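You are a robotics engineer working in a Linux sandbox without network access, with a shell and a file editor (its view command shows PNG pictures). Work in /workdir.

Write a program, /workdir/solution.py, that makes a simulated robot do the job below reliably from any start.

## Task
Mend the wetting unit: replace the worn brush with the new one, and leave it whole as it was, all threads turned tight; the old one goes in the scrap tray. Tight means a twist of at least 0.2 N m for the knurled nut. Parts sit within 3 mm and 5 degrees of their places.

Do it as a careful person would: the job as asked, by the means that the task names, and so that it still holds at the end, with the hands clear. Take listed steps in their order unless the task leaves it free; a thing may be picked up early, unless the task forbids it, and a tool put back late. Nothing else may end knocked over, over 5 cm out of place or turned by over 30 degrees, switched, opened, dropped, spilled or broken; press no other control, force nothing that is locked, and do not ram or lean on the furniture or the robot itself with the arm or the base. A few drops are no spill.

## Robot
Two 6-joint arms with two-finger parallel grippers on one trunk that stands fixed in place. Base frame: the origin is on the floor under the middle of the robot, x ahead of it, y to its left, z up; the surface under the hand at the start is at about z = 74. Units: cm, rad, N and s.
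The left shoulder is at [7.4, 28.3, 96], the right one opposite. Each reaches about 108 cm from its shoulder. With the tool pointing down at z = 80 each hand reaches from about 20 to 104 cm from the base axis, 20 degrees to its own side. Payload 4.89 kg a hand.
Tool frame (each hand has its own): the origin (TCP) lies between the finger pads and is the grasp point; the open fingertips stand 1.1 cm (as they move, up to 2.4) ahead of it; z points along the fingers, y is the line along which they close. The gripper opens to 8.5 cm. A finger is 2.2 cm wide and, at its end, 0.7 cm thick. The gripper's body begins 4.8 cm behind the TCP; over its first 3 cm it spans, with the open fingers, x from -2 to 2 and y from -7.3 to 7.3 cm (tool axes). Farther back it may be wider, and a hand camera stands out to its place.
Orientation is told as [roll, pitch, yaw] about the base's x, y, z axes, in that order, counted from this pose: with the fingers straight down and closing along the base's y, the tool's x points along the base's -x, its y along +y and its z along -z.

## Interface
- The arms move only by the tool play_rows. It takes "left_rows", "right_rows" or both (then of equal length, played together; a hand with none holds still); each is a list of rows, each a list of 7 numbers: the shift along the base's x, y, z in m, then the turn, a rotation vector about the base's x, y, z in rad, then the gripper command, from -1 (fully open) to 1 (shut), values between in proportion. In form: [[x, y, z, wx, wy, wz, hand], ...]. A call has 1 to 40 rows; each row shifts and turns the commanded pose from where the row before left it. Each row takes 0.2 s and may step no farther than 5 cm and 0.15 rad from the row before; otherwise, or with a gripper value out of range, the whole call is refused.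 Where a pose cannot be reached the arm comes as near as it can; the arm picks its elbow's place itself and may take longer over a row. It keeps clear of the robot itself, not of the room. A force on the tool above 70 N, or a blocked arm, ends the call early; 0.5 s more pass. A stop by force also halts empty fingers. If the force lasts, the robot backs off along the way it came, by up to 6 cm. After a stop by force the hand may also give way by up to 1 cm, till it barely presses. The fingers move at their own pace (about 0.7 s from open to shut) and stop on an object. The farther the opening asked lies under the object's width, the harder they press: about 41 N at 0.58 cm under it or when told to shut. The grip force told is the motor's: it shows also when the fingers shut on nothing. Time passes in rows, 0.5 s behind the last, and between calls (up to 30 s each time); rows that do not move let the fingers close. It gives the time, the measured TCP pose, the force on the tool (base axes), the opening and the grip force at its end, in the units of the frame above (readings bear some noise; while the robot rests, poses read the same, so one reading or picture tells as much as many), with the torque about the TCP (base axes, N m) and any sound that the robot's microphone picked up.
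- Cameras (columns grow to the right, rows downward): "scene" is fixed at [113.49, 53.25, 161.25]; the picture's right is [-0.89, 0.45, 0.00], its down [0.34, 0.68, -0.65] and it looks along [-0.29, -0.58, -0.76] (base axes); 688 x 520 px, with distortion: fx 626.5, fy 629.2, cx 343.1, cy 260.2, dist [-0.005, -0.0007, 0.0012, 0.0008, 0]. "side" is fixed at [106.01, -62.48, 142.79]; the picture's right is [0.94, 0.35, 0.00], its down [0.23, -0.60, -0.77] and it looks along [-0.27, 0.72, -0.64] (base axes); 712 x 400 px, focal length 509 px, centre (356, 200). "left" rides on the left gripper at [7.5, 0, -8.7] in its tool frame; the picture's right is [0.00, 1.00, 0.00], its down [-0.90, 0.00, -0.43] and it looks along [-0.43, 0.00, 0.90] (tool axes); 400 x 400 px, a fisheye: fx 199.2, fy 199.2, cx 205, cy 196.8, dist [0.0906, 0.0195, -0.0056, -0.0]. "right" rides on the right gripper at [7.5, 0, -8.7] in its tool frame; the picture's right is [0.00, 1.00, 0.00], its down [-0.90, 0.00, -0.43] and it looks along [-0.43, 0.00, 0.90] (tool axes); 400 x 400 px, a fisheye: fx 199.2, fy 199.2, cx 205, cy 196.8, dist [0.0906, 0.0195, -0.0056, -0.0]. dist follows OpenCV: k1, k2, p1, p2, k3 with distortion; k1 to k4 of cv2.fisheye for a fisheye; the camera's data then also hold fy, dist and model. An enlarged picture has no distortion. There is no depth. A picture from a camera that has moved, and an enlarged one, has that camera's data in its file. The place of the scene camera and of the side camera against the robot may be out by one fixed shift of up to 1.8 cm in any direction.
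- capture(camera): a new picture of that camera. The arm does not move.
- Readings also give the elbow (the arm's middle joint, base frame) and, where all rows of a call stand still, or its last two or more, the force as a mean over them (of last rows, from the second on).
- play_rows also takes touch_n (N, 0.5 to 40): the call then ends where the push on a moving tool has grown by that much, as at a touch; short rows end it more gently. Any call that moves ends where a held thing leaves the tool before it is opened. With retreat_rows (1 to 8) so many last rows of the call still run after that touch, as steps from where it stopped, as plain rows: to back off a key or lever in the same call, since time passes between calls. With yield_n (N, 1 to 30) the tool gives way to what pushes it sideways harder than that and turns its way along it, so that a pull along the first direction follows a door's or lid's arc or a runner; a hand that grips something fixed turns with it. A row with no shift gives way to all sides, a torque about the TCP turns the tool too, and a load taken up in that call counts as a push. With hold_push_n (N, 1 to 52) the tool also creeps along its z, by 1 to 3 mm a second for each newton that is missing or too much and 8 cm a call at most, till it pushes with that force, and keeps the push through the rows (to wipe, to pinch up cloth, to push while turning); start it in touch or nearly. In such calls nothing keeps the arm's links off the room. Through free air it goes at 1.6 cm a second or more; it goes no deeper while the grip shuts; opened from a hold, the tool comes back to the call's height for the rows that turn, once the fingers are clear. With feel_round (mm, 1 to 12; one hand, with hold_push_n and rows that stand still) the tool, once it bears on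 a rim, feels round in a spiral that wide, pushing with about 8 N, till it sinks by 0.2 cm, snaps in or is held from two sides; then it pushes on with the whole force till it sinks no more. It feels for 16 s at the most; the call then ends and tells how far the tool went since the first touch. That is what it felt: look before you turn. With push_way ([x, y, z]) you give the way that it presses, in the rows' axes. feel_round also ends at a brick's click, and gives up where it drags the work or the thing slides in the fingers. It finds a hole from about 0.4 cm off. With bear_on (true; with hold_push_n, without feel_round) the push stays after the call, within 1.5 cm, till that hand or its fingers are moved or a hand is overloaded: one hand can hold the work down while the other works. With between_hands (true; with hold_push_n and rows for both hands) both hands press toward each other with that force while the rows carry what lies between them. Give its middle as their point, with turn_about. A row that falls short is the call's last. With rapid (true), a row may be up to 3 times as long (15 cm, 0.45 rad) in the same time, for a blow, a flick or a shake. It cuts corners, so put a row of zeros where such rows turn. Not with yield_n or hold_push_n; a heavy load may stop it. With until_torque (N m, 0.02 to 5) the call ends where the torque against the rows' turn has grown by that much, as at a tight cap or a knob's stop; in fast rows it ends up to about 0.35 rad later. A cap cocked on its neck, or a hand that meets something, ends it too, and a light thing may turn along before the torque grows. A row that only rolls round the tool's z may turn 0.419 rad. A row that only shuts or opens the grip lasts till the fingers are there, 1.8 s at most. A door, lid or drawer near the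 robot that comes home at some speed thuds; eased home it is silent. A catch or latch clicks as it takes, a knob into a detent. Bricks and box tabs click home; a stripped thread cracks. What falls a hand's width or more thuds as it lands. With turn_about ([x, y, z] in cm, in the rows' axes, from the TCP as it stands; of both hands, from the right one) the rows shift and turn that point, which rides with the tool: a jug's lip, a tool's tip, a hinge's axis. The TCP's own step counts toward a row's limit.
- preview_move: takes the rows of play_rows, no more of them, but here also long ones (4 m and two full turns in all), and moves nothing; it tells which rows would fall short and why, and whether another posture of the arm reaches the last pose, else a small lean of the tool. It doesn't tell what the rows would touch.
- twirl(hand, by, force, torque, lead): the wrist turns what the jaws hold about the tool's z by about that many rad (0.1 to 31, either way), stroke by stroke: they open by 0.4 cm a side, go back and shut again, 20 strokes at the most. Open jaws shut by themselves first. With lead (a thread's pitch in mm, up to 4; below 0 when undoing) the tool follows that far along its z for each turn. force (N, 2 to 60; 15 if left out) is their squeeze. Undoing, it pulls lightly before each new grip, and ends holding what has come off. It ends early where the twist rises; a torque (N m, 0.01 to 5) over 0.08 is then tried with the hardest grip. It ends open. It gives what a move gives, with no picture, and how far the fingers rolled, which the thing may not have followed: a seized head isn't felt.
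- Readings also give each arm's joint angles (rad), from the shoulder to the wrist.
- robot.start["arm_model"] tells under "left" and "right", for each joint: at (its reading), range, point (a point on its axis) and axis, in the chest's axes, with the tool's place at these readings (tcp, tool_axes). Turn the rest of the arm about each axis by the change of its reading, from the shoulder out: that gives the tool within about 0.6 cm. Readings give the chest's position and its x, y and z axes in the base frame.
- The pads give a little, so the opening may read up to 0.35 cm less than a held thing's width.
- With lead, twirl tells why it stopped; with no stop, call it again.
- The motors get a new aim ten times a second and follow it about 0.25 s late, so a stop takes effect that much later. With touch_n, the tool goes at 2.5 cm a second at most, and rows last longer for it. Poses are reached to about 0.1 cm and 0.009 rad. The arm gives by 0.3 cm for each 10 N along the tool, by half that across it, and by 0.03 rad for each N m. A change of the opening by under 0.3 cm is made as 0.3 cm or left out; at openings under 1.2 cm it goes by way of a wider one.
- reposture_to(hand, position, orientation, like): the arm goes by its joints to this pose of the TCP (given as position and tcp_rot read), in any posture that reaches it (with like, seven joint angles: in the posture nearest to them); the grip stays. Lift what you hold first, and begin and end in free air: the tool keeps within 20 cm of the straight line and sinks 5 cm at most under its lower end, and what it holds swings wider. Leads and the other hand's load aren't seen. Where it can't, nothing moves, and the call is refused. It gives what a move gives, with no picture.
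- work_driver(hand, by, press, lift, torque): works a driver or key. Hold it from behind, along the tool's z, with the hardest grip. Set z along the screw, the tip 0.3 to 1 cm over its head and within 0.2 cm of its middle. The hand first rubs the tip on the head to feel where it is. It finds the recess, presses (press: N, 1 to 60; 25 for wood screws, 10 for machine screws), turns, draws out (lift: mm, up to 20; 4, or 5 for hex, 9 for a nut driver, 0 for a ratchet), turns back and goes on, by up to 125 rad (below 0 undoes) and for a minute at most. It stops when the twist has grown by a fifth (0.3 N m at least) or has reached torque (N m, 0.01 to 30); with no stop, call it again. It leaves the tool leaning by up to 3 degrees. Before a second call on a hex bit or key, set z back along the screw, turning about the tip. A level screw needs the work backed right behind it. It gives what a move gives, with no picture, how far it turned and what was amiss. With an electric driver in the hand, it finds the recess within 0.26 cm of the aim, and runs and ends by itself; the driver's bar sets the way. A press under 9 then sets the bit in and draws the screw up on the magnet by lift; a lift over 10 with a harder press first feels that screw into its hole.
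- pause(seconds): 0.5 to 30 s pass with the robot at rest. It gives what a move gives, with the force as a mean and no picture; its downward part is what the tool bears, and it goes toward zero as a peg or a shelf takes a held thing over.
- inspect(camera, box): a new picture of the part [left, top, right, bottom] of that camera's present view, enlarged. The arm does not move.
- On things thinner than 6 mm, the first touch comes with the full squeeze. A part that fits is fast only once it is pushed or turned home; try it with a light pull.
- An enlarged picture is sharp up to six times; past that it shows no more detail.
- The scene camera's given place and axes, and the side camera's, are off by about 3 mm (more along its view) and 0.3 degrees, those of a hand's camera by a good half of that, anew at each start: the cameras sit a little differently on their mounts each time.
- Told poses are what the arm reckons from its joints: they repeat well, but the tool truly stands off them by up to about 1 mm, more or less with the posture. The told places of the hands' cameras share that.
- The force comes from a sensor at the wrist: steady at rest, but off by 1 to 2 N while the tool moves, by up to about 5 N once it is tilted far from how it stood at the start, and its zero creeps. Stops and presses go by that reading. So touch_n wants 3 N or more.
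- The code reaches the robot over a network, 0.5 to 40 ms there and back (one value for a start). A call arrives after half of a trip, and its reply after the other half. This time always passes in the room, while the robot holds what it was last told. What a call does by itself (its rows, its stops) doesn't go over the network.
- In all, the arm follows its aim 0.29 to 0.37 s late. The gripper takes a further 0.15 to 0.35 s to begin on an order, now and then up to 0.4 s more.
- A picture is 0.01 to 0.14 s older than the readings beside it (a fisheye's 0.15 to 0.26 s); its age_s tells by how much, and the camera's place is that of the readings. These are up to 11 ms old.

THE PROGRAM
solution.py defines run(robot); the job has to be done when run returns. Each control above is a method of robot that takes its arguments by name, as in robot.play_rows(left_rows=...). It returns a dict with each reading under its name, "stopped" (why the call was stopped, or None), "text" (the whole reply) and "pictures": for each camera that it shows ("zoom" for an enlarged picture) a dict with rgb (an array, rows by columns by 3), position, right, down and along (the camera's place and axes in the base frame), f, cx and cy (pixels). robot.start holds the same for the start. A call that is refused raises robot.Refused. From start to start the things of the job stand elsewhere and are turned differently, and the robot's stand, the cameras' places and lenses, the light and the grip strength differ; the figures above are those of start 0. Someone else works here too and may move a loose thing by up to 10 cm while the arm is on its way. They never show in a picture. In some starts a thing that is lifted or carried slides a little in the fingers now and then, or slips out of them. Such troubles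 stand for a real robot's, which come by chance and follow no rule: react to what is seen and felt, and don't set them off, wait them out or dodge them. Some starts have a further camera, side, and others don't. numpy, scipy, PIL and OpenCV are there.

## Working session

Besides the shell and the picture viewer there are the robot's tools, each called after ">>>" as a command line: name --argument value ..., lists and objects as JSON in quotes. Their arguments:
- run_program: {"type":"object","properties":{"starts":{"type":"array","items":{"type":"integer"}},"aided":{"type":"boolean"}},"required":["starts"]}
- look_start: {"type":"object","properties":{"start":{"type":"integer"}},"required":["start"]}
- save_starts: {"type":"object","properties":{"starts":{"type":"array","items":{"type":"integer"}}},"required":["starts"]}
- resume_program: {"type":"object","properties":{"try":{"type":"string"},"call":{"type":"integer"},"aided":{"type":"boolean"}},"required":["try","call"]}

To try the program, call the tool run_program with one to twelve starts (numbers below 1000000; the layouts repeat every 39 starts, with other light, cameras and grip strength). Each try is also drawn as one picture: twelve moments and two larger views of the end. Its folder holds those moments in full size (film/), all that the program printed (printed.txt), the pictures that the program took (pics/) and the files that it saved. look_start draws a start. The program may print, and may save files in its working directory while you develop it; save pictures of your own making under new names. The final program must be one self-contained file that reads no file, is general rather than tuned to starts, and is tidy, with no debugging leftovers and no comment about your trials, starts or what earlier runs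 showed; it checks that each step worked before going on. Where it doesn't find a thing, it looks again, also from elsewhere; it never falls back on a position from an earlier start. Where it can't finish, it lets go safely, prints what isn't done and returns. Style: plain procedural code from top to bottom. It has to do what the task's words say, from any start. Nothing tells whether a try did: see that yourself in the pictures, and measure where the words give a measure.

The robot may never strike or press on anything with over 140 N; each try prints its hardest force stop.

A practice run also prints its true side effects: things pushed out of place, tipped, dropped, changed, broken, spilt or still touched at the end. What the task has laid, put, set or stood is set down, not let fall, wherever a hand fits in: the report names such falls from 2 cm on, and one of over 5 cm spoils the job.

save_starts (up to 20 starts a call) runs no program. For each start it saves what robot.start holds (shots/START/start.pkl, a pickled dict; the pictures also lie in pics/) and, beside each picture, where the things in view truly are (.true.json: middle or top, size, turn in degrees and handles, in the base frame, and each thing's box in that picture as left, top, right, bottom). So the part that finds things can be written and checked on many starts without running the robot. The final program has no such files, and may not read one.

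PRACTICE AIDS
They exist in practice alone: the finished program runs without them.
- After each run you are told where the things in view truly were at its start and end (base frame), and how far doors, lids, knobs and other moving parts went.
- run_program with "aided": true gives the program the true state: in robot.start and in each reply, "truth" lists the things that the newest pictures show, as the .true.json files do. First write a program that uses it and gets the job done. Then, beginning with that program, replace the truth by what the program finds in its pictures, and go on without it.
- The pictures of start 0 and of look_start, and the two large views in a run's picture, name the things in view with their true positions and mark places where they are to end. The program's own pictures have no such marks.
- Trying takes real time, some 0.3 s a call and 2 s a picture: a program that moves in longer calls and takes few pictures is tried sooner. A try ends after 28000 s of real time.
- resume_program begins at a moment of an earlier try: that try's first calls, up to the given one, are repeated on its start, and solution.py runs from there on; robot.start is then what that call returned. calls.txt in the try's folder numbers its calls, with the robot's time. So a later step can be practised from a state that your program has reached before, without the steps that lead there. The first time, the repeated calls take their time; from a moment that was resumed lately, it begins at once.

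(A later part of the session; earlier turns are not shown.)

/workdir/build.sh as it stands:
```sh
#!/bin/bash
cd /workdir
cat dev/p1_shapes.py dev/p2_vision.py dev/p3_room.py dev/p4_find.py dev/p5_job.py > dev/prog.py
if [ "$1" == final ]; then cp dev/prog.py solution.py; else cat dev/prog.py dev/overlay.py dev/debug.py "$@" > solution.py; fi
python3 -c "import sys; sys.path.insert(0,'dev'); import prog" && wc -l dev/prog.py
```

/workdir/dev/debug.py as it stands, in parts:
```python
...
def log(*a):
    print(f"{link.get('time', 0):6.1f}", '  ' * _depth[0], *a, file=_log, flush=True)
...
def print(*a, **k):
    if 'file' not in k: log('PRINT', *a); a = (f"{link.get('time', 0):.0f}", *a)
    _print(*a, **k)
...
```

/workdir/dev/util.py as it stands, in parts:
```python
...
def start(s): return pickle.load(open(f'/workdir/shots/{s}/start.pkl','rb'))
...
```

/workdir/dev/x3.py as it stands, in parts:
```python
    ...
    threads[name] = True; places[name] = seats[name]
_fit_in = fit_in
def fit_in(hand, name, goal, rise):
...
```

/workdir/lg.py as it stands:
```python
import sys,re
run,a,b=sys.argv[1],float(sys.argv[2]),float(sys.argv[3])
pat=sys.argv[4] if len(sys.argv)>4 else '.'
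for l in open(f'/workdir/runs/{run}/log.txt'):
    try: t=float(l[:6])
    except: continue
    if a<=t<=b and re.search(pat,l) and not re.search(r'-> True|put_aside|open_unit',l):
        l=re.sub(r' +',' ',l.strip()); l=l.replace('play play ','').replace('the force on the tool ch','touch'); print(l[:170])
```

>>> run_program --starts '[78,80,82,83,84,90,91,93,94,95,96,97]'

```text
start 78: the program ran to its end; ended at 739 s after 303 calls; force stops 0; side effects: none; picture: runs/023_start78/film.png
truly, at the start (base frame, cm): new brush middle [93.3, -18.3, 76.3], turned 49.0 degrees; clamp plate middle [79.0, 0.0, 77.5], turned 90.0 degrees; knurled nut middle [79.0, -5.8, 78.9], turned 90.0 degrees; knurled nut middle [79.0, 5.8, 78.9], turned 90.0 degrees; worn brush middle [79.0, 0.0, 77.5], turned 90.0 degrees; scrap tray top [93.2, 18.6, 74.4], turned 69.0 degrees; leaflet middle [49.7, -7.6, 87.3], turned 89.0 degrees
truly, at the end (base frame, cm): new brush middle [79.0, -0.1, 77.5], turned 90.0 degrees; clamp plate middle [79.0, 0.0, 77.5], turned 90.0 degrees; knurled nut middle [79.0, -5.8, 78.9], turned -119.0 degrees; knurled nut middle [79.0, 5.8, 78.9], turned -119.0 degrees; worn brush middle [93.5, 18.8, 76.7], turned 84.0 degrees; scrap tray top [93.2, 18.6, 74.4], turned 69.0 degrees
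563 The nut 1 is tight at 0.36 N m.
731 The nut 2 is tight at 0.38 N m.
739 The wetting unit is mended.

start 80: the program ran to its end; ended at 678 s after 286 calls; force stops 0; side effects: none; picture: runs/023_start80/film.png
truly, at the start (base frame, cm): new brush middle [75.6, -23.0, 76.3], turned 117.0 degrees; clamp plate middle [84.0, 0.0, 77.5], turned 90.0 degrees; knurled nut middle [84.0, -5.8, 78.9], turned 90.0 degrees; knurled nut middle [84.0, 5.8, 78.9], turned 90.0 degrees; worn brush middle [84.0, 0.0, 77.5], turned 90.0 degrees; scrap tray top [76.8, 18.8, 74.4], turned 59.0 degrees; leaflet middle [50.9, -5.6, 87.3], turned 79.0 degrees; scrap tray middle [76.8, 18.8, 75.5], turned 59.0 degrees
truly, at the end (base frame, cm): new brush middle [84.0, -0.1, 77.5], turned 91.0 degrees; clamp plate middle [84.1, 0.0, 77.5], turned 90.0 degrees; knurled nut middle [84.0, -5.8, 78.9], turned -112.0 degrees; knurled nut middle [84.0, 5.8, 78.9], turned -117.0 degrees; worn brush middle [76.8, 18.8, 76.7], turned 89.0 degrees; scrap tray top [76.8, 18.8, 74.4], turned 59.0 degrees
525 The nut 1 is tight at 0.40 N m.
670 The nut 2 is tight at 0.38 N m.
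678 The wetting unit is mended.

start 82: the program ran to its end; ended at 750 s after 318 calls; force stops 0; side effects: none; picture: runs/023_start82/film.png
truly, at the start (base frame, cm): new brush middle [82.2, -15.3, 76.3], turned 138.0 degrees; clamp plate middle [74.0, 0.0, 77.5], turned 90.0 degrees; knurled nut middle [74.0, -5.8, 78.9], turned 90.0 degrees; knurled nut middle [74.0, 5.8, 78.9], turned 90.0 degrees; worn brush middle [74.0, 0.0, 77.5], turned 90.0 degrees; scrap tray top [89.5, 18.8, 74.4], turned 100.0 degrees; leaflet middle [40.8, 1.7, 87.3], turned 91.0 degrees
truly, at the end (base frame, cm): new brush middle [74.0, -0.1, 77.5], turned 91.0 degrees; clamp plate middle [74.0, 0.0, 77.5], turned 90.0 degrees; knurled nut middle [74.0, -5.8, 78.9], turned -119.0 degrees; knurled nut middle [74.0, 5.8, 78.9], turned -122.0 degrees; worn brush middle [89.8, 18.7, 76.7], turned 84.0 degrees; scrap tray top [89.5, 18.8, 74.4], turned 100.0 degrees
326 Trouble: the new brush is not where it should be
386 Trouble: a brush is not in its place
593 The nut 1 is tight at 0.39 N m.
742 The nut 2 is tight at 0.41 N m.
750 The wetting unit is mended.

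start 83: the program ran to its end; ended at 672 s after 279 calls; force stops 0; side effects: none; picture: runs/023_start83/film.png
truly, at the start (base frame, cm): new brush middle [65.4, -22.2, 76.3], turned -124.0 degrees; clamp plate middle [74.0, -10.0, 77.5], turned 90.0 degrees; knurled nut middle [74.0, -15.8, 78.9], turned 90.0 degrees; knurled nut middle [74.0, -4.2, 78.9], turned 90.0 degrees; worn brush middle [74.0, -10.0, 77.5], turned 90.0 degrees; scrap tray top [70.6, 12.0, 74.4], turned 70.0 degrees; scrap tray middle [70.6, 12.0, 75.5], turned 70.0 degrees; leaflet middle [46.9, -0.5, 87.3], turned 95.0 degrees
truly, at the end (base frame, cm): new brush middle [74.0, -10.0, 77.5], turned -89.0 degrees; clamp plate middle [74.0, -9.9, 77.5], turned 90.0 degrees; knurled nut middle [74.0, -15.8, 78.9], turned -114.0 degrees; knurled nut middle [74.0, -4.2, 78.9], turned -108.0 degrees; worn brush middle [70.6, 12.2, 76.7], turned 85.0 degrees; scrap tray top [70.6, 12.0, 74.4], turned 70.0 degrees
523 The nut 1 is tight at 0.42 N m.
660 The nut 2 is tight at 0.37 N m.
672 The wetting unit is mended.

start 84: the program ran to its end; ended at 666 s after 291 calls; force stops 0; side effects: none; picture: runs/023_start84/film.png
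truly, at the start (base frame, cm): new brush middle [74.1, -26.8, 76.3], turned 100.0 degrees; clamp plate middle [79.0, -10.0, 77.5], turned 90.0 degrees; knurled nut middle [79.0, -15.8, 78.9], turned 90.0 degrees; knurled nut middle [79.0, -4.2, 78.9], turned 90.0 degrees; worn brush middle [79.0, -10.0, 77.5], turned 90.0 degrees; scrap tray top [77.7, 8.0, 74.4], turned 90.0 degrees; leaflet middle [56.0, 0.2, 87.3], turned 96.0 degrees; scrap tray middle [77.7, 8.0, 75.5], turned 90.0 degrees
truly, at the end (base frame, cm): new brush middle [79.0, -10.1, 77.5], turned 91.0 degrees; clamp plate middle [79.0, -10.0, 77.5], turned 90.0 degrees; knurled nut middle [79.0, -15.8, 78.9], turned -119.0 degrees; knurled nut middle [79.0, -4.2, 78.9], turned -124.0 degrees; worn brush middle [77.7, 8.1, 76.7], turned 90.0 degrees; scrap tray top [77.7, 8.0, 74.4], turned 90.0 degrees
511 The nut 1 is tight at 0.39 N m.
654 The nut 2 is tight at 0.34 N m.
666 The wetting unit is mended.

start 90: the program ran to its end; ended at 661 s after 284 calls; force stops 0; side effects: none; picture: runs/023_start90/film.png
truly, at the start (base frame, cm): new brush middle [79.3, -3.1, 76.3], turned 102.0 degrees; clamp plate middle [69.0, -10.0, 77.5], turned 90.0 degrees; knurled nut middle [69.0, -15.8, 78.9], turned 90.0 degrees; knurled nut middle [69.0, -4.2, 78.9], turned 90.0 degrees; worn brush middle [69.0, -10.0, 77.5], turned 90.0 degrees; scrap tray top [62.8, 15.7, 74.4], turned 57.0 degrees; scrap tray middle [62.8, 15.7, 75.5], turned 57.0 degrees; leaflet middle [37.8, 0.3, 87.3], turned 82.0 degrees
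truly, at the end (base frame, cm): new brush middle [69.0, -10.0, 77.5], turned 91.0 degrees; clamp plate middle [69.0, -10.0, 77.5], turned 90.0 degrees; knurled nut middle [69.0, -15.8, 78.9], turned -116.0 degrees; knurled nut middle [69.0, -4.2, 78.9], turned -115.0 degrees; worn brush middle [62.7, 15.6, 76.7], turned 87.0 degrees; scrap tray top [62.8, 15.7, 74.4], turned 57.0 degrees
303 Trouble: the tray is not where it seemed to be
508 The nut 1 is tight at 0.38 N m.
649 The nut 2 is tight at 0.37 N m.
661 The wetting unit is mended.

start 91: the program ran to its end; ended at 703 s after 286 calls; force stops 0; side effects: none; picture: runs/023_start91/film.png
truly, at the start (base frame, cm): new brush middle [92.5, -26.8, 76.3], turned 92.0 degrees; clamp plate middle [79.0, -10.0, 77.5], turned 90.0 degrees; knurled nut middle [79.0, -15.8, 78.9], turned 90.0 degrees; knurled nut middle [79.0, -4.2, 78.9], turned 90.0 degrees; worn brush middle [79.0, -10.0, 77.5], turned 90.0 degrees; scrap tray top [85.7, 7.5, 74.4], turned 54.0 degrees; leaflet middle [49.8, -19.1, 87.3], turned 69.0 degrees
truly, at the end (base frame, cm): new brush middle [79.0, -10.0, 77.5], turned 91.0 degrees; clamp plate middle [79.1, -9.9, 77.5], turned 90.0 degrees; knurled nut middle [79.0, -15.8, 78.9], turned -115.0 degrees; knurled nut middle [79.0, -4.2, 78.9], turned -118.0 degrees; worn brush middle [86.0, 7.7, 76.7], turned 99.0 degrees; scrap tray top [85.7, 7.5, 74.4], turned 54.0 degrees; leaflet middle [49.8, -19.1, 87.3], turned 69.0 degrees
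544 The nut 1 is tight at 0.41 N m.
689 The nut 2 is tight at 0.37 N m.
703 The wetting unit is mended.

start 93: the program ran to its end; ended at 771 s after 318 calls; force stops 0; side effects: none; picture: runs/023_start93/film.png
truly, at the start (base frame, cm): new brush middle [74.6, -24.0, 76.3], turned 131.0 degrees; clamp plate middle [69.0, -10.0, 77.5], turned 90.0 degrees; knurled nut middle [69.0, -15.8, 78.9], turned 90.0 degrees; knurled nut middle [69.0, -4.2, 78.9], turned 90.0 degrees; worn brush middle [69.0, -10.0, 77.5], turned 90.0 degrees; scrap tray top [65.7, 14.1, 74.4], turned 114.0 degrees; leaflet middle [40.8, 0.7, 87.3], turned 82.0 degrees; scrap tray middle [65.7, 14.1, 75.5], turned 114.0 degrees
truly, at the end (base frame, cm): new brush middle [68.9, -10.1, 77.5], turned 90.0 degrees; clamp plate middle [69.0, -10.0, 77.5], turned 90.0 degrees; knurled nut middle [69.0, -15.8, 78.9], turned -105.0 degrees; knurled nut middle [69.0, -4.2, 78.9], turned 65.0 degrees; worn brush middle [65.8, 14.3, 76.7], turned 84.0 degrees; scrap tray top [65.7, 14.1, 74.4], turned 114.0 degrees
255 Trouble: the nut 2 slipped from the fingers
343 Trouble: the new brush is not where it should be
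556 The nut 1 is tight at 0.38 N m.
759 The nut 2 is tight at 0.41 N m.
771 The wetting unit is mended.

start 94: the program ran to its end; ended at 712 s after 302 calls; force stops 0; side effects: none; picture: runs/023_start94/film.png
truly, at the start (base frame, cm): new brush middle [73.5, -14.5, 76.3], turned -180.0 degrees; clamp plate middle [84.0, 0.0, 77.5], turned 90.0 degrees; knurled nut middle [84.0, -5.8, 78.9], turned 90.0 degrees; knurled nut middle [84.0, 5.8, 78.9], turned 90.0 degrees; worn brush middle [84.0, 0.0, 77.5], turned 90.0 degrees; scrap tray top [85.7, 19.6, 74.4], turned 93.0 degrees; leaflet middle [50.6, -9.0, 87.3], turned 95.0 degrees; scrap tray middle [85.7, 19.6, 75.5], turned 93.0 degrees
truly, at the end (base frame, cm): new brush middle [84.0, -0.1, 77.5], turned 91.0 degrees; clamp plate middle [84.0, 0.1, 77.5], turned 90.0 degrees; knurled nut middle [84.0, -5.8, 78.9], turned -119.0 degrees; knurled nut middle [84.0, 5.8, 78.9], turned -145.0 degrees; worn brush middle [85.9, 19.5, 76.7], turned 93.0 degrees; scrap tray top [85.7, 19.6, 74.4], turned 93.0 degrees; leaflet middle [50.6, -9.0, 87.3], turned 95.0 degrees
559 The nut 1 is tight at 0.36 N m.
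704 The nut 2 is tight at 0.37 N m.
712 The wetting unit is mended.

start 95: the program ran to its end; ended at 879 s after 353 calls; force stops 0; side effects: none; picture: runs/023_start95/film.png
truly, at the start (base frame, cm): new brush middle [88.9, -11.9, 76.3], turned -23.0 degrees; clamp plate middle [74.0, -5.0, 77.5], turned 90.0 degrees; knurled nut middle [74.0, -10.8, 78.9], turned 90.0 degrees; knurled nut middle [74.0, 0.8, 78.9], turned 90.0 degrees; worn brush middle [74.0, -5.0, 77.5], turned 90.0 degrees; scrap tray top [81.3, 22.6, 74.4], turned 80.0 degrees; scrap tray middle [81.3, 22.6, 75.5], turned 80.0 degrees; leaflet middle [44.3, -2.5, 87.3], turned 73.0 degrees
truly, at the end (base frame, cm): new brush middle [73.9, -5.0, 77.5], turned -90.0 degrees; clamp plate middle [74.0, -4.9, 77.5], turned 90.0 degrees; knurled nut middle [74.0, -10.8, 78.9], turned -42.0 degrees; knurled nut middle [74.0, 0.8, 78.9], turned -116.0 degrees; worn brush middle [81.4, 22.9, 76.7], turned 95.0 degrees; scrap tray top [81.3, 22.6, 74.4], turned 80.0 degrees
396 Trouble: the nut 1 slipped from the fingers
440 Trouble: the nut 1 slipped from the fingers
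725 The nut 1 is tight at 0.36 N m.
872 The nut 2 is tight at 0.38 N m.
879 The wetting unit is mended.

start 96: the program ran to its end; ended at 714 s after 287 calls; force stops 0; side effects: none; picture: runs/023_start96/film.png
truly, at the start (base frame, cm): new brush middle [88.4, -38.9, 76.3], turned 106.0 degrees; clamp plate middle [79.0, -15.0, 77.5], turned 90.0 degrees; knurled nut middle [79.0, -20.8, 78.9], turned 90.0 degrees; knurled nut middle [79.0, -9.2, 78.9], turned 90.0 degrees; worn brush middle [79.0, -15.0, 77.5], turned 90.0 degrees; scrap tray top [79.3, 13.2, 74.4], turned 70.0 degrees; leaflet middle [47.9, -11.6, 87.3], turned 83.0 degrees; scrap tray middle [79.3, 13.2, 75.5], turned 70.0 degrees
truly, at the end (base frame, cm): new brush middle [79.0, -15.1, 77.5], turned 91.0 degrees; clamp plate middle [79.0, -14.9, 77.5], turned 90.0 degrees; knurled nut middle [79.0, -20.8, 78.9], turned -111.0 degrees; knurled nut middle [79.0, -9.2, 78.9], turned -122.0 degrees; worn brush middle [79.2, 13.8, 76.7], turned 71.0 degrees; scrap tray top [79.3, 13.2, 74.4], turned 70.0 degrees; leaflet middle [47.9, -11.6, 87.3], turned 83.0 degrees
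533 The nut 1 is tight at 0.37 N m.
701 The nut 2 is tight at 0.37 N m.
714 The wetting unit is mended.

start 97: the program ran to its end; ended at 742 s after 316 calls; force stops 0; side effects: none; picture: runs/023_start97/film.png
truly, at the start (base frame, cm): new brush middle [95.0, -7.5, 76.3], turned -169.0 degrees; clamp plate middle [84.0, -5.0, 77.5], turned 90.0 degrees; knurled nut middle [84.0, -10.8, 78.9], turned 90.0 degrees; knurled nut middle [84.0, 0.8, 78.9], turned 90.0 degrees; worn brush middle [84.0, -5.0, 77.5], turned 90.0 degrees; scrap tray top [86.7, 19.8, 74.4], turned 84.0 degrees; leaflet middle [62.6, -17.7, 87.3], turned 81.0 degrees; scrap tray middle [86.7, 19.8, 75.5], turned 84.0 degrees
truly, at the end (base frame, cm): new brush middle [84.0, -5.1, 77.5], turned -90.0 degrees; clamp plate middle [84.0, -4.9, 77.5], turned 90.0 degrees; knurled nut middle [84.0, -10.8, 78.9], turned -118.0 degrees; knurled nut middle [84.0, 0.8, 78.9], turned -137.0 degrees; worn brush middle [86.6, 19.5, 76.7], turned 84.0 degrees; scrap tray top [86.7, 19.8, 74.4], turned 84.0 degrees; leaflet middle [62.6, -17.7, 87.3], turned 81.0 degrees
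325 Trouble: the tray is not where it seemed to be
370 Trouble: a brush is not in its place
570 The nut 1 is tight at 0.39 N m.
735 The nut 2 is tight at 0.38 N m.
742 The wetting unit is mended.
```

```bash
cd /workdir && python3 sm.py runs/023_start* | grep -v "is mended" | cut -c1-150; python3 lg.py 023_start82 365 400 | cut -c1-140; python3 lg.py 023_start97 355 385 | cut -c1-140
```

```text
== runs/023_start78
== runs/023_start80
320 pick @144 left new brush (10.45 <2.83 -0.00 2.46 y-0.0 t170.0> 3.00)
== runs/023_start82
320 pick @138 left new brush (10.45 <2.83 -0.00 2.46 y-0.0 t170.0> 3.00)
326 PRINT Trouble: the new brush is not where it should be
347 fit#35 new brush 0.71 <79.17 -20.07 74.90 y140.4 t2.2> lev 0.70 t0
347 pick @151 left new brush (10.45 <2.83 -0.00 2.46 y-0.0 t170.0> 3.00)
386 PRINT Trouble: a brush is not in its place
== runs/023_start83
== runs/023_start84
== runs/023_start90
303 PRINT Trouble: the tray is not where it seemed to be
313 pick @140 right new brush (8.64 <-2.40 0.00 2.35 y180.0 t180.0> 3.00)
== runs/023_start91
== runs/023_start93
254 PRINT Trouble: the nut 2 slipped from the fingers
276 fit#36 nut 2 0.78 <80.68 6.33 75.33 y150.6 t90.2> lev 0.78 t90
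343 PRINT Trouble: the new brush is not where it should be
360 fit#52 new brush 0.66 <74.79 -29.78 74.96 y-52.8 t1.8> lev 0.67 t0
556 pick @235 left nut 2 (6.05 <0.00 1.38 1.16 y-90.0 t130.0> 2.72)
601 fit#90 nut 2 0.86 <76.40 4.68 75.12 y1.9 t0.7> lev 0.86 t0
== runs/023_start94
283 fit#36 new brush 0.81 <73.62 -14.46 75.07 y-179.6 t3.6> lev 0.77 t0
== runs/023_start95
396 PRINT Trouble: the nut 1 slipped from the fingers
415 fit#55 nut 1 0.86 <74.11 -20.05 75.06 y-18.0 t0.8> lev 0.86 t0
440 PRINT Trouble: the nut 1 slipped from the fingers
458 fit#74 nut 1 0.83 <69.64 -21.31 74.46 y2.6 t179.3> lev 0.82 t180
458 pick @200 right nut 1 (13.13 <-0.37 -0.64 -2.12 y-120.0 t40.0> 2.72)
524 fit#93 nut 1 0.74 <69.09 -19.87 75.28 y57.8 t83.5> lev 0.73 t90
524 pick @219 right nut 1 (6.05 <0.00 1.38 1.16 y-90.0 t130.0> 2.72)
576 fit#112 nut 1 0.84 <78.97 -19.71 75.06 y-9.4 t1.0> lev 0.84 t0
== runs/023_start96
== runs/023_start97
325 PRINT Trouble: the tray is not where it seemed to be
335 pick @147 right new brush (10.45 <-2.83 0.00 2.46 y180.0 t170.0> 3.00)
370 PRINT Trouble: a brush is not in its place
370.8 put @158 left new brush <73.93 0.01 75.99 y90.0 t0.0> True
375.8 fit#37 look_in_hand new brush 0.73 <73.85 -0.09 78.75 y89.9 t0.0> d [-0. -0.09 0.02]
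375.8 alt 0.74[-0. -0.08 -0.08]t0.0 0.76[-0. -0.02 -0.04]t0.9 0.76[-0. -0.03 -0.04]t0.9
383.6 play feel left <74.00 2.86 78.46 y-90.1 t10.3> F [0.0, -0.4, 1.1] M [0.04, 0.0, 0.0] w 2.99 touch
386.5 fit#41 locate new brush 0.67 <73.93 -0.27 75.99 y89.0 t0.0> d [ 0. -0.28 0. ]
386.5 PRINT Trouble: a brush is not in its place
386.5 mend @165
388.3 bring @167 new brush [2] True
388.3 best_carry @167 new brush [2] <73.93 0.01 75.99 y90.0 t0.0> left
388.3 -> (left (2.48 <0.00 0.00 1.90 y180.0 t180.0> <0.00 0.00 1.90 y180.0 t180.0> 3.00) <73.93 0.01 75.99 y90.0 t0.0>)
388.3 pick @167 left new brush (2.48 <0.00 0.00 1.90 y180.0 t180.0> <0.00 0.00 1.90 y180.0 t180.0> 3.00)
394.7 fit#42 locate new brush 0.71 <73.96 0.03 75.99 y88.7 t0.0> d [0.02 0.3 0. ]
355.3 fit#27 look_in_hand new brush 0.81 <83.92 -5.07 78.78 y90.0 t0.1> d [ 0. -0.05 -0.01]
355.3 alt 0.81[ 0. -0.08 0.04]t0.1 0.83[ 0. -0.1 0.04]t0.6 0.83[ 0. -0.09 0.03]t0.6
361.8 play feel right <84.06 -7.75 79.23 y90.0 t10.2> F [0.2, 0.5, 1.7] M [-0.08, 0.01, -0.01] w 3.0 touch
370.5 fit#31 locate new brush 0.65 <84.08 -4.71 76.06 y89.8 t0.0> d [0.05 0.27 0. ]
370.5 PRINT Trouble: a brush is not in its place
370.5 mend @163
372.3 bring @165 new brush [2] True
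372.3 best_carry @165 new brush [2] <84.03 -4.99 76.06 y89.9 t0.0> right
372.3 -> (right (2.48 <0.00 0.00 1.90 y180.0 t180.0> <0.00 0.00 1.90 y180.0 t180.0> 3.00) <84.03 -4.99 76.06 y89.9 t0.0>)
372.3 pick @165 right new brush (2.48 <0.00 0.00 1.90 y180.0 t180.0> <0.00 0.00 1.90 y180.0 t180.0> 3.00)
374.2 fit#32 locate new brush 0.76 <84.07 -4.97 76.06 y89.1 t0.0> d [-0.02 -0.26 0. ]
382.3 put @171 right new brush <84.03 -4.99 76.06 y89.9 t0.0> True
383.5 fit#33 look_in_hand new brush 0.87 <84.08 -5.15 78.84 y89.9 t0.2> d [-0. -0.09 0. ]
383.5 alt 0.87[-0. -0.09 0.01]t0.2 0.87[-0. -0.1 0.03]t0.3 0.87[-0. -0.1 0.03]t0.4
```

```bash
cd /workdir && grep -L "side white" runs/02[03]_start*/log.txt; python3 lg.py 023_start84 628 655 'tighten|screw_on' | awk '{print $1,$7,$(NF-2),$NF}' | tr '\n' ';'; echo; for r in runs/02[03]_start*; do python3 - $r <<'EOF'
import sys,re
m=0;w=''
for l in open(sys.argv[1]+'/log.txt'):
    g=re.search(r'play (\w+).* F (\[.*?\])',l)
    if g:
        f=sum(x*x for x in eval(g.group(2)))**.5
        if f>m: m,w=f,g.group(1)
print(f'{m:.0f}{w}',end=' ')
EOF
done
```

```text
635.2 80.80 by a;637.1 80.80 0.22] 2.73;638.1 80.80 0.2] 2.73;639.1 80.80 0.28] 2.73;640.1 80.80 0.22] 2.73;641.1 80.80 0.17] 2.73;642.0 80.80 0.11] 2.69;645.0 80.80 0.2] 2.61;646.0 80.80 0.33] 2.65;647.0 80.78 0.31] 2.65;647.9 80.78 0.32] 2.65;648.9 80.77 0.35] 2.65;649.9 80.77 0.52] 2.69;650.9 80.77 0.32] 2.69;
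4move_in 2tighten 3feel 4tighten 3tighten 3feel 2screw_on 3screw_on 4screw_on 5tighten 3feel 3screw_on 2tighten 2tighten 2tighten 6screw_on 2tighten 4travel 15grip 3tighten 
```

View /workdir/runs/023_start95/film.png

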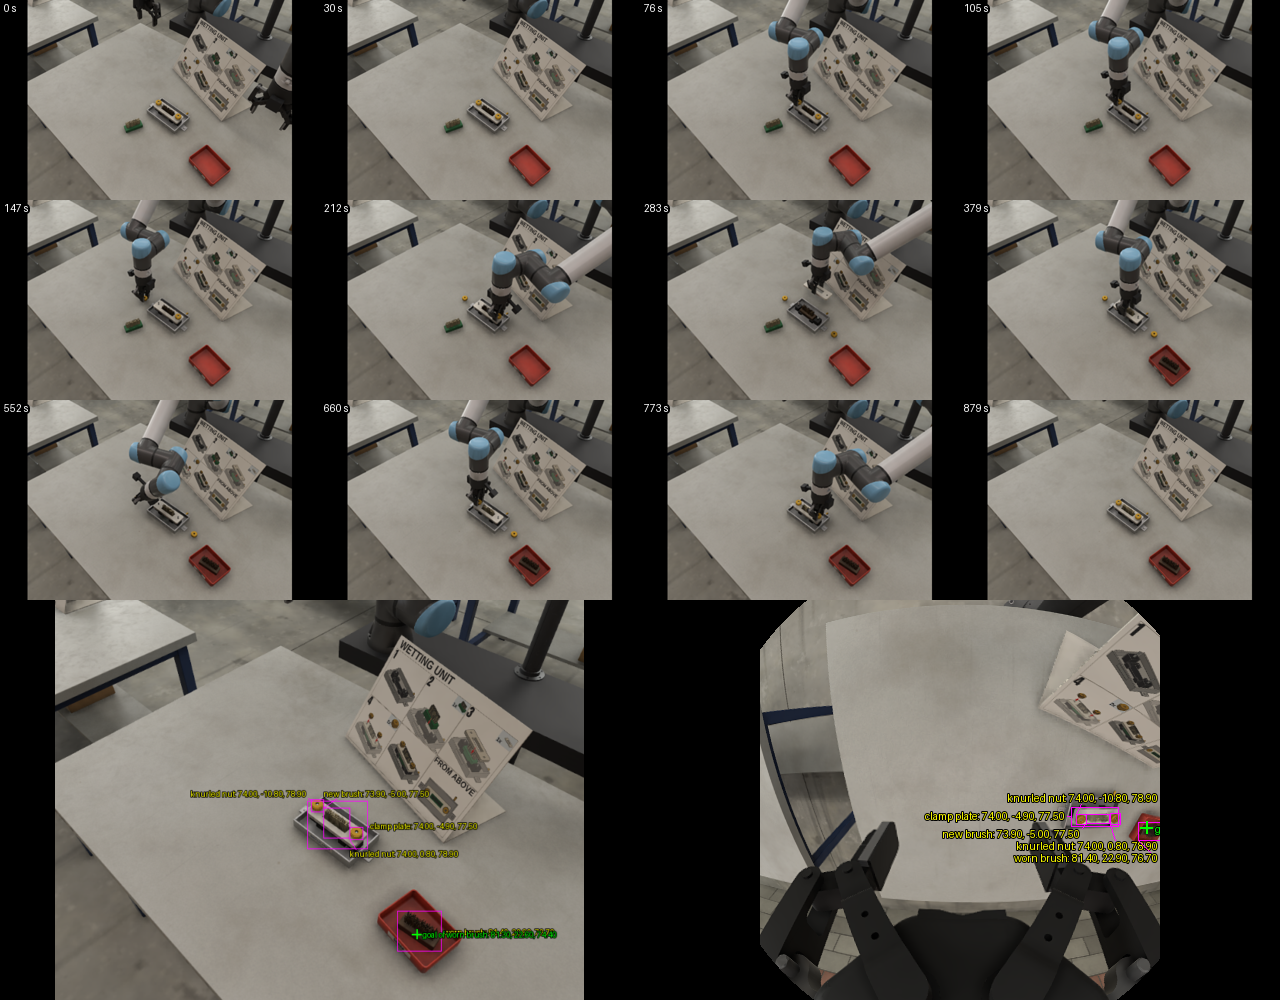

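```bash
cd /workdir && python3 - <<'EOF'
s=open('dev/x3.py').read()
s=s[:s.index('_fit_in = fit_in')].replace('1150','1500').replace('0.6, 6','0.55, 5')
s+='''_run3 = run
def run(robot):
    if int(abs(robot.start['pictures']['scene']['position'][0]) * 100) % 2: robot.start['pictures'].pop('side', None)
    _run3(robot)
_print3 = print
def print(*a, **k):
    if 'file' in k or 'practice' not in str(a[-1]): _print3(*a, **k)
'''
open('dev/x3.py','w').write(s)
EOF
./build.sh dev/x3.py
```

```text
1492 dev/prog.py
```

>>> run_program --starts '[118,119,121,122,124,125,126,129,130,133,135,136]' --aided true

```text
start 118: the program ran to its end; ended at 775 s after 326 calls; force stops 0; side effects: none; picture: runs/024_start118/film.png
truly, at the start (base frame, cm): new brush middle [92.0, -34.1, 76.3], turned -102.0 degrees; clamp plate middle [89.0, -15.0, 77.5], turned 90.0 degrees; knurled nut middle [89.0, -20.8, 78.9], turned 90.0 degrees; knurled nut middle [89.0, -9.2, 78.9], turned 90.0 degrees; worn brush middle [89.0, -15.0, 77.5], turned 90.0 degrees; scrap tray top [104.0, 2.1, 74.4], turned 95.0 degrees; leaflet middle [66.6, -20.3, 87.3], turned 101.0 degrees
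truly, at the end (base frame, cm): new brush middle [89.0, -15.0, 77.5], turned -90.0 degrees; clamp plate middle [89.0, -14.9, 77.5], turned 90.0 degrees; knurled nut middle [89.0, -20.8, 79.5], turned -57.0 degrees; knurled nut middle [89.0, -9.2, 79.5], turned -93.0 degrees; worn brush middle [104.2, 2.4, 76.7], turned -40.0 degrees; scrap tray top [104.0, 2.1, 74.4], turned 95.0 degrees; leaflet middle [66.6, -20.3, 87.3], turned 101.0 degrees
436 Trouble: the right hand finds no clear way
535 Trouble: the worn brush is not where it should be
775 The wetting unit is mended.

start 119: the program ran to its end; ended at 588 s after 241 calls; force stops 0; side effects: none; picture: runs/024_start119/film.png
truly, at the start (base frame, cm): new brush middle [75.6, -23.0, 76.3], turned 117.0 degrees; clamp plate middle [84.0, 0.0, 77.5], turned 90.0 degrees; knurled nut middle [84.0, -5.8, 78.9], turned 90.0 degrees; knurled nut middle [84.0, 5.8, 78.9], turned 90.0 degrees; worn brush middle [84.0, 0.0, 77.5], turned 90.0 degrees; scrap tray top [76.8, 18.8, 74.4], turned 59.0 degrees; scrap tray middle [76.8, 18.8, 75.5], turned 59.0 degrees; leaflet middle [50.9, -5.6, 87.3], turned 79.0 degrees
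truly, at the end (base frame, cm): new brush middle [84.0, 0.0, 77.5], turned 90.0 degrees; clamp plate middle [83.9, 0.0, 77.5], turned 90.0 degrees; knurled nut middle [84.0, -5.8, 79.5], turned -88.0 degrees; knurled nut middle [84.0, 5.8, 79.5], turned -18.0 degrees; worn brush middle [76.5, 18.9, 76.7], turned 89.0 degrees; scrap tray top [76.8, 18.8, 74.4], turned 59.0 degrees
588 The wetting unit is mended.

start 121: the program ran to its end; ended at 824 s after 363 calls; force stops 0; side effects: none; picture: runs/024_start121/film.png
truly, at the start (base frame, cm): new brush middle [82.2, -15.3, 76.3], turned 138.0 degrees; clamp plate middle [74.0, 0.0, 77.5], turned 90.0 degrees; knurled nut middle [74.0, -5.8, 78.9], turned 90.0 degrees; knurled nut middle [74.0, 5.8, 78.9], turned 90.0 degrees; worn brush middle [74.0, 0.0, 77.5], turned 90.0 degrees; scrap tray top [89.5, 18.8, 74.4], turned 100.0 degrees; leaflet middle [40.8, 1.7, 87.3], turned 91.0 degrees
truly, at the end (base frame, cm): new brush middle [74.0, 0.0, 77.5], turned 90.0 degrees; clamp plate middle [74.0, 0.0, 77.5], turned 90.0 degrees; knurled nut middle [74.0, -5.8, 79.5], turned -85.0 degrees; knurled nut middle [74.0, 5.8, 79.5], turned -93.0 degrees; worn brush middle [91.0, 19.1, 75.9], turned 99.0 degrees; scrap tray top [89.5, 18.8, 74.4], turned 100.0 degrees
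449 Trouble: a brush is not in its place
681 Trouble: the plate does not go down into its seat
824 The wetting unit is mended.

start 122: the program ran to its end; ended at 728 s after 317 calls; force stops 0; side effects: none; picture: runs/024_start122/film.png
truly, at the start (base frame, cm): new brush middle [65.4, -22.2, 76.3], turned -124.0 degrees; clamp plate middle [74.0, -10.0, 77.5], turned 90.0 degrees; knurled nut middle [74.0, -15.8, 78.9], turned 90.0 degrees; knurled nut middle [74.0, -4.2, 78.9], turned 90.0 degrees; worn brush middle [74.0, -10.0, 77.5], turned 90.0 degrees; scrap tray top [70.6, 12.0, 74.4], turned 70.0 degrees; scrap tray middle [70.6, 12.0, 75.5], turned 70.0 degrees; leaflet middle [46.9, -0.5, 87.3], turned 95.0 degrees
truly, at the end (base frame, cm): new brush middle [74.0, -10.0, 77.5], turned 90.0 degrees; clamp plate middle [74.0, -10.0, 77.5], turned 90.0 degrees; knurled nut middle [74.0, -15.8, 79.5], turned -80.0 degrees; knurled nut middle [74.0, -4.2, 79.5], turned -91.0 degrees; worn brush middle [70.6, 12.0, 76.7], turned 85.0 degrees; scrap tray top [70.6, 12.0, 74.4], turned 70.0 degrees
384 Trouble: the tray is not where it seemed to be
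494 Trouble: the new brush slipped from the fingers
728 The wetting unit is mended.

start 124: the program ran to its end; ended at 832 s after 329 calls; force stops 0; side effects: none; picture: runs/024_start124/film.png
truly, at the start (base frame, cm): new brush middle [79.7, -27.8, 76.3], turned -44.0 degrees; clamp plate middle [74.0, -10.0, 77.5], turned 90.0 degrees; knurled nut middle [74.0, -15.8, 78.9], turned 90.0 degrees; knurled nut middle [74.0, -4.2, 78.9], turned 90.0 degrees; worn brush middle [74.0, -10.0, 77.5], turned 90.0 degrees; scrap tray top [85.3, 10.6, 74.4], turned 107.0 degrees; leaflet middle [50.7, -2.1, 87.3], turned 78.0 degrees
truly, at the end (base frame, cm): new brush middle [74.0, -10.0, 77.5], turned -90.0 degrees; clamp plate middle [74.0, -9.9, 77.5], turned 90.0 degrees; knurled nut middle [74.0, -15.8, 79.5], turned -89.0 degrees; knurled nut middle [74.0, -4.2, 79.5], turned -165.0 degrees; worn brush middle [87.2, 11.5, 75.7], turned -72.0 degrees; scrap tray top [85.4, 10.7, 74.4], turned 106.0 degrees
832 The wetting unit is mended.

start 125: the program ran to its end; ended at 710 s after 303 calls; force stops 0; side effects: none; picture: runs/024_start125/film.png
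truly, at the start (base frame, cm): new brush middle [64.6, -9.6, 76.3], turned 102.0 degrees; clamp plate middle [74.0, 0.0, 77.5], turned 90.0 degrees; knurled nut middle [74.0, -5.8, 78.9], turned 90.0 degrees; knurled nut middle [74.0, 5.8, 78.9], turned 90.0 degrees; worn brush middle [74.0, 0.0, 77.5], turned 90.0 degrees; scrap tray top [80.9, 29.1, 74.4], turned 117.0 degrees; scrap tray middle [80.9, 29.1, 75.5], turned 117.0 degrees; leaflet middle [43.8, 3.1, 87.3], turned 106.0 degrees
truly, at the end (base frame, cm): new brush middle [74.0, 0.0, 77.5], turned -90.0 degrees; clamp plate middle [74.0, -0.1, 77.5], turned 90.0 degrees; knurled nut middle [74.0, -5.8, 79.5], turned -82.0 degrees; knurled nut middle [74.0, 5.8, 79.5], turned -92.0 degrees; worn brush middle [81.0, 29.4, 76.7], turned 87.0 degrees; scrap tray top [80.9, 29.1, 74.4], turned 117.0 degrees
710 The wetting unit is mended.

start 126: the program ran to its end; ended at 807 s after 329 calls; force stops 0; side effects: none; picture: runs/024_start126/film.png
truly, at the start (base frame, cm): new brush middle [73.0, -29.0, 76.3], turned -26.0 degrees; clamp plate middle [69.0, -15.0, 77.5], turned 90.0 degrees; knurled nut middle [69.0, -20.8, 78.9], turned 90.0 degrees; knurled nut middle [69.0, -9.2, 78.9], turned 90.0 degrees; worn brush middle [69.0, -15.0, 77.5], turned 90.0 degrees; scrap tray top [82.0, 7.0, 74.4], turned 103.0 degrees; leaflet middle [46.1, -9.8, 87.3], turned 89.0 degrees; scrap tray middle [82.0, 7.0, 75.5], turned 103.0 degrees
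truly, at the end (base frame, cm): new brush middle [69.0, -15.0, 77.5], turned -90.0 degrees; clamp plate middle [69.0, -14.9, 77.5], turned 90.0 degrees; knurled nut middle [69.0, -20.8, 79.5], turned -44.0 degrees; knurled nut middle [69.0, -9.2, 79.5], turned -97.0 degrees; worn brush middle [82.5, 7.1, 76.7], turned 87.0 degrees; scrap tray top [82.0, 7.0, 74.4], turned 103.0 degrees; leaflet middle [46.1, -9.8, 87.3], turned 89.0 degrees
293 Trouble: the plate slipped from the fingers
808 The wetting unit is mended.

start 129: the program ran to its end; ended at 616 s after 265 calls; force stops 0; side effects: none; picture: runs/024_start129/film.png
truly, at the start (base frame, cm): new brush middle [79.3, -3.1, 76.3], turned 102.0 degrees; clamp plate middle [69.0, -10.0, 77.5], turned 90.0 degrees; knurled nut middle [69.0, -15.8, 78.9], turned 90.0 degrees; knurled nut middle [69.0, -4.2, 78.9], turned 90.0 degrees; worn brush middle [69.0, -10.0, 77.5], turned 90.0 degrees; scrap tray top [62.8, 15.7, 74.4], turned 57.0 degrees; scrap tray middle [62.8, 15.7, 75.5], turned 57.0 degrees; leaflet middle [37.8, 0.3, 87.3], turned 82.0 degrees
truly, at the end (base frame, cm): new brush middle [69.0, -9.9, 77.5], turned 90.0 degrees; clamp plate middle [64.9, -10.4, 76.5], turned 90.0 degrees; knurled nut middle [69.0, -25.0, 74.8], turned -89.0 degrees; knurled nut middle [69.0, 5.0, 74.8], turned -86.0 degrees; worn brush middle [62.6, 15.9, 76.7], turned 87.0 degrees; scrap tray top [62.8, 15.7, 74.4], turned 57.0 degrees
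266 Trouble: the nut 2 slipped from the fingers
372 Trouble: the new brush is not where it should be
512 Trouble: no hand can carry the plate from where it lies
531 Trouble: no hand can carry the plate from where it lies
551 Trouble: no hand can carry the plate from where it lies
570 Trouble: no hand can carry the plate from where it lies
607 Trouble: no hand can carry the plate from where it lies
616 Not done: the plate in its place, nut 1 tight, nut 2 tight

start 130: the program ran to its end; ended at 539 s after 230 calls; force stops 0; side effects: none; picture: runs/024_start130/film.png
truly, at the start (base frame, cm): new brush middle [92.5, -26.9, 76.3], turned 92.0 degrees; clamp plate middle [79.0, -10.0, 77.5], turned 90.0 degrees; knurled nut middle [79.0, -15.8, 78.9], turned 90.0 degrees; knurled nut middle [79.0, -4.2, 78.9], turned 90.0 degrees; worn brush middle [79.0, -10.0, 77.5], turned 90.0 degrees; scrap tray top [85.7, 7.4, 74.4], turned 54.0 degrees; leaflet middle [49.8, -19.1, 87.3], turned 69.0 degrees
truly, at the end (base frame, cm): new brush middle [79.0, -10.1, 77.5], turned 90.0 degrees; clamp plate middle [79.0, -9.9, 77.5], turned 90.0 degrees; knurled nut middle [79.0, -15.8, 79.5], turned -78.0 degrees; knurled nut middle [79.0, -4.2, 79.5], turned 38.0 degrees; worn brush middle [86.6, 8.5, 76.7], turned 95.0 degrees; scrap tray top [86.5, 8.5, 74.4], turned 49.0 degrees; leaflet middle [49.8, -19.1, 87.3], turned 69.0 degrees
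342 Trouble: the tray is not where it seemed to be
539 The wetting unit is mended.

start 133: the program ran to its end; ended at 586 s after 261 calls; force stops 0; side effects: none; picture: runs/024_start133/film.png
truly, at the start (base frame, cm): new brush middle [73.5, -14.5, 76.3], turned -180.0 degrees; clamp plate middle [84.0, 0.0, 77.5], turned 90.0 degrees; knurled nut middle [84.0, -5.8, 78.9], turned 90.0 degrees; knurled nut middle [84.0, 5.8, 78.9], turned 90.0 degrees; worn brush middle [84.0, 0.0, 77.5], turned 90.0 degrees; scrap tray top [85.7, 19.6, 74.4], turned 93.0 degrees; leaflet middle [50.6, -9.0, 87.3], turned 95.0 degrees; scrap tray middle [85.7, 19.6, 75.5], turned 93.0 degrees
truly, at the end (base frame, cm): new brush middle [84.1, 0.0, 77.5], turned -90.0 degrees; clamp plate middle [84.0, 0.0, 77.5], turned 90.0 degrees; knurled nut middle [84.0, -5.8, 79.5], turned -89.0 degrees; knurled nut middle [84.0, 5.8, 79.5], turned -81.0 degrees; worn brush middle [85.6, 19.4, 75.7], turned 44.0 degrees; scrap tray top [85.7, 19.6, 74.4], turned 93.0 degrees; leaflet middle [50.6, -9.0, 87.3], turned 95.0 degrees
389 Trouble: the new brush is not where it should be
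586 The wetting unit is mended.

start 135: the program ran to its end; ended at 745 s after 302 calls; force stops 0; side effects: none; picture: runs/024_start135/film.png
truly, at the start (base frame, cm): new brush middle [88.4, -38.9, 76.3], turned 106.0 degrees; clamp plate middle [79.0, -15.0, 77.5], turned 90.0 degrees; knurled nut middle [79.0, -20.8, 78.9], turned 90.0 degrees; knurled nut middle [79.0, -9.2, 78.9], turned 90.0 degrees; worn brush middle [79.0, -15.0, 77.5], turned 90.0 degrees; scrap tray top [79.3, 13.2, 74.4], turned 70.0 degrees; leaflet middle [47.9, -11.6, 87.3], turned 83.0 degrees; scrap tray middle [79.3, 13.2, 75.5], turned 70.0 degrees
truly, at the end (base frame, cm): new brush middle [79.0, -15.0, 77.5], turned 90.0 degrees; clamp plate middle [79.1, -15.0, 77.5], turned 90.0 degrees; knurled nut middle [79.0, -20.8, 79.5], turned -105.0 degrees; knurled nut middle [79.0, -9.2, 79.5], turned -78.0 degrees; worn brush middle [79.1, 13.5, 76.7], turned 86.0 degrees; scrap tray top [79.3, 13.2, 74.4], turned 70.0 degrees; leaflet middle [47.9, -11.6, 87.3], turned 83.0 degrees
671 Trouble: the nut 2 is not where it should be
746 The wetting unit is mended.

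start 136: the program ran to its end; ended at 559 s after 246 calls; force stops 0; side effects: none; picture: runs/024_start136/film.png
truly, at the start (base frame, cm): new brush middle [95.0, -7.5, 76.3], turned -169.0 degrees; clamp plate middle [84.0, -5.0, 77.5], turned 90.0 degrees; knurled nut middle [84.0, -10.8, 78.9], turned 90.0 degrees; knurled nut middle [84.0, 0.8, 78.9], turned 90.0 degrees; worn brush middle [84.0, -5.0, 77.5], turned 90.0 degrees; scrap tray top [86.7, 19.8, 74.4], turned 84.0 degrees; leaflet middle [62.6, -17.7, 87.3], turned 81.0 degrees; scrap tray middle [86.7, 19.8, 75.5], turned 84.0 degrees
truly, at the end (base frame, cm): new brush middle [84.0, -5.0, 77.5], turned -91.0 degrees; clamp plate middle [84.0, -4.9, 77.5], turned 90.0 degrees; knurled nut middle [84.0, -10.8, 79.5], turned -92.0 degrees; knurled nut middle [84.0, 0.8, 79.5], turned -79.0 degrees; worn brush middle [86.8, 19.4, 76.7], turned 84.0 degrees; scrap tray top [86.7, 19.8, 74.4], turned 84.0 degrees; leaflet middle [62.6, -17.7, 87.3], turned 81.0 degrees
373 Trouble: the tray is not where it seemed to be
380 Trouble: the worn brush does not go all the way down
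429 Trouble: the plate is not where it should be
559 The wetting unit is mended.
```

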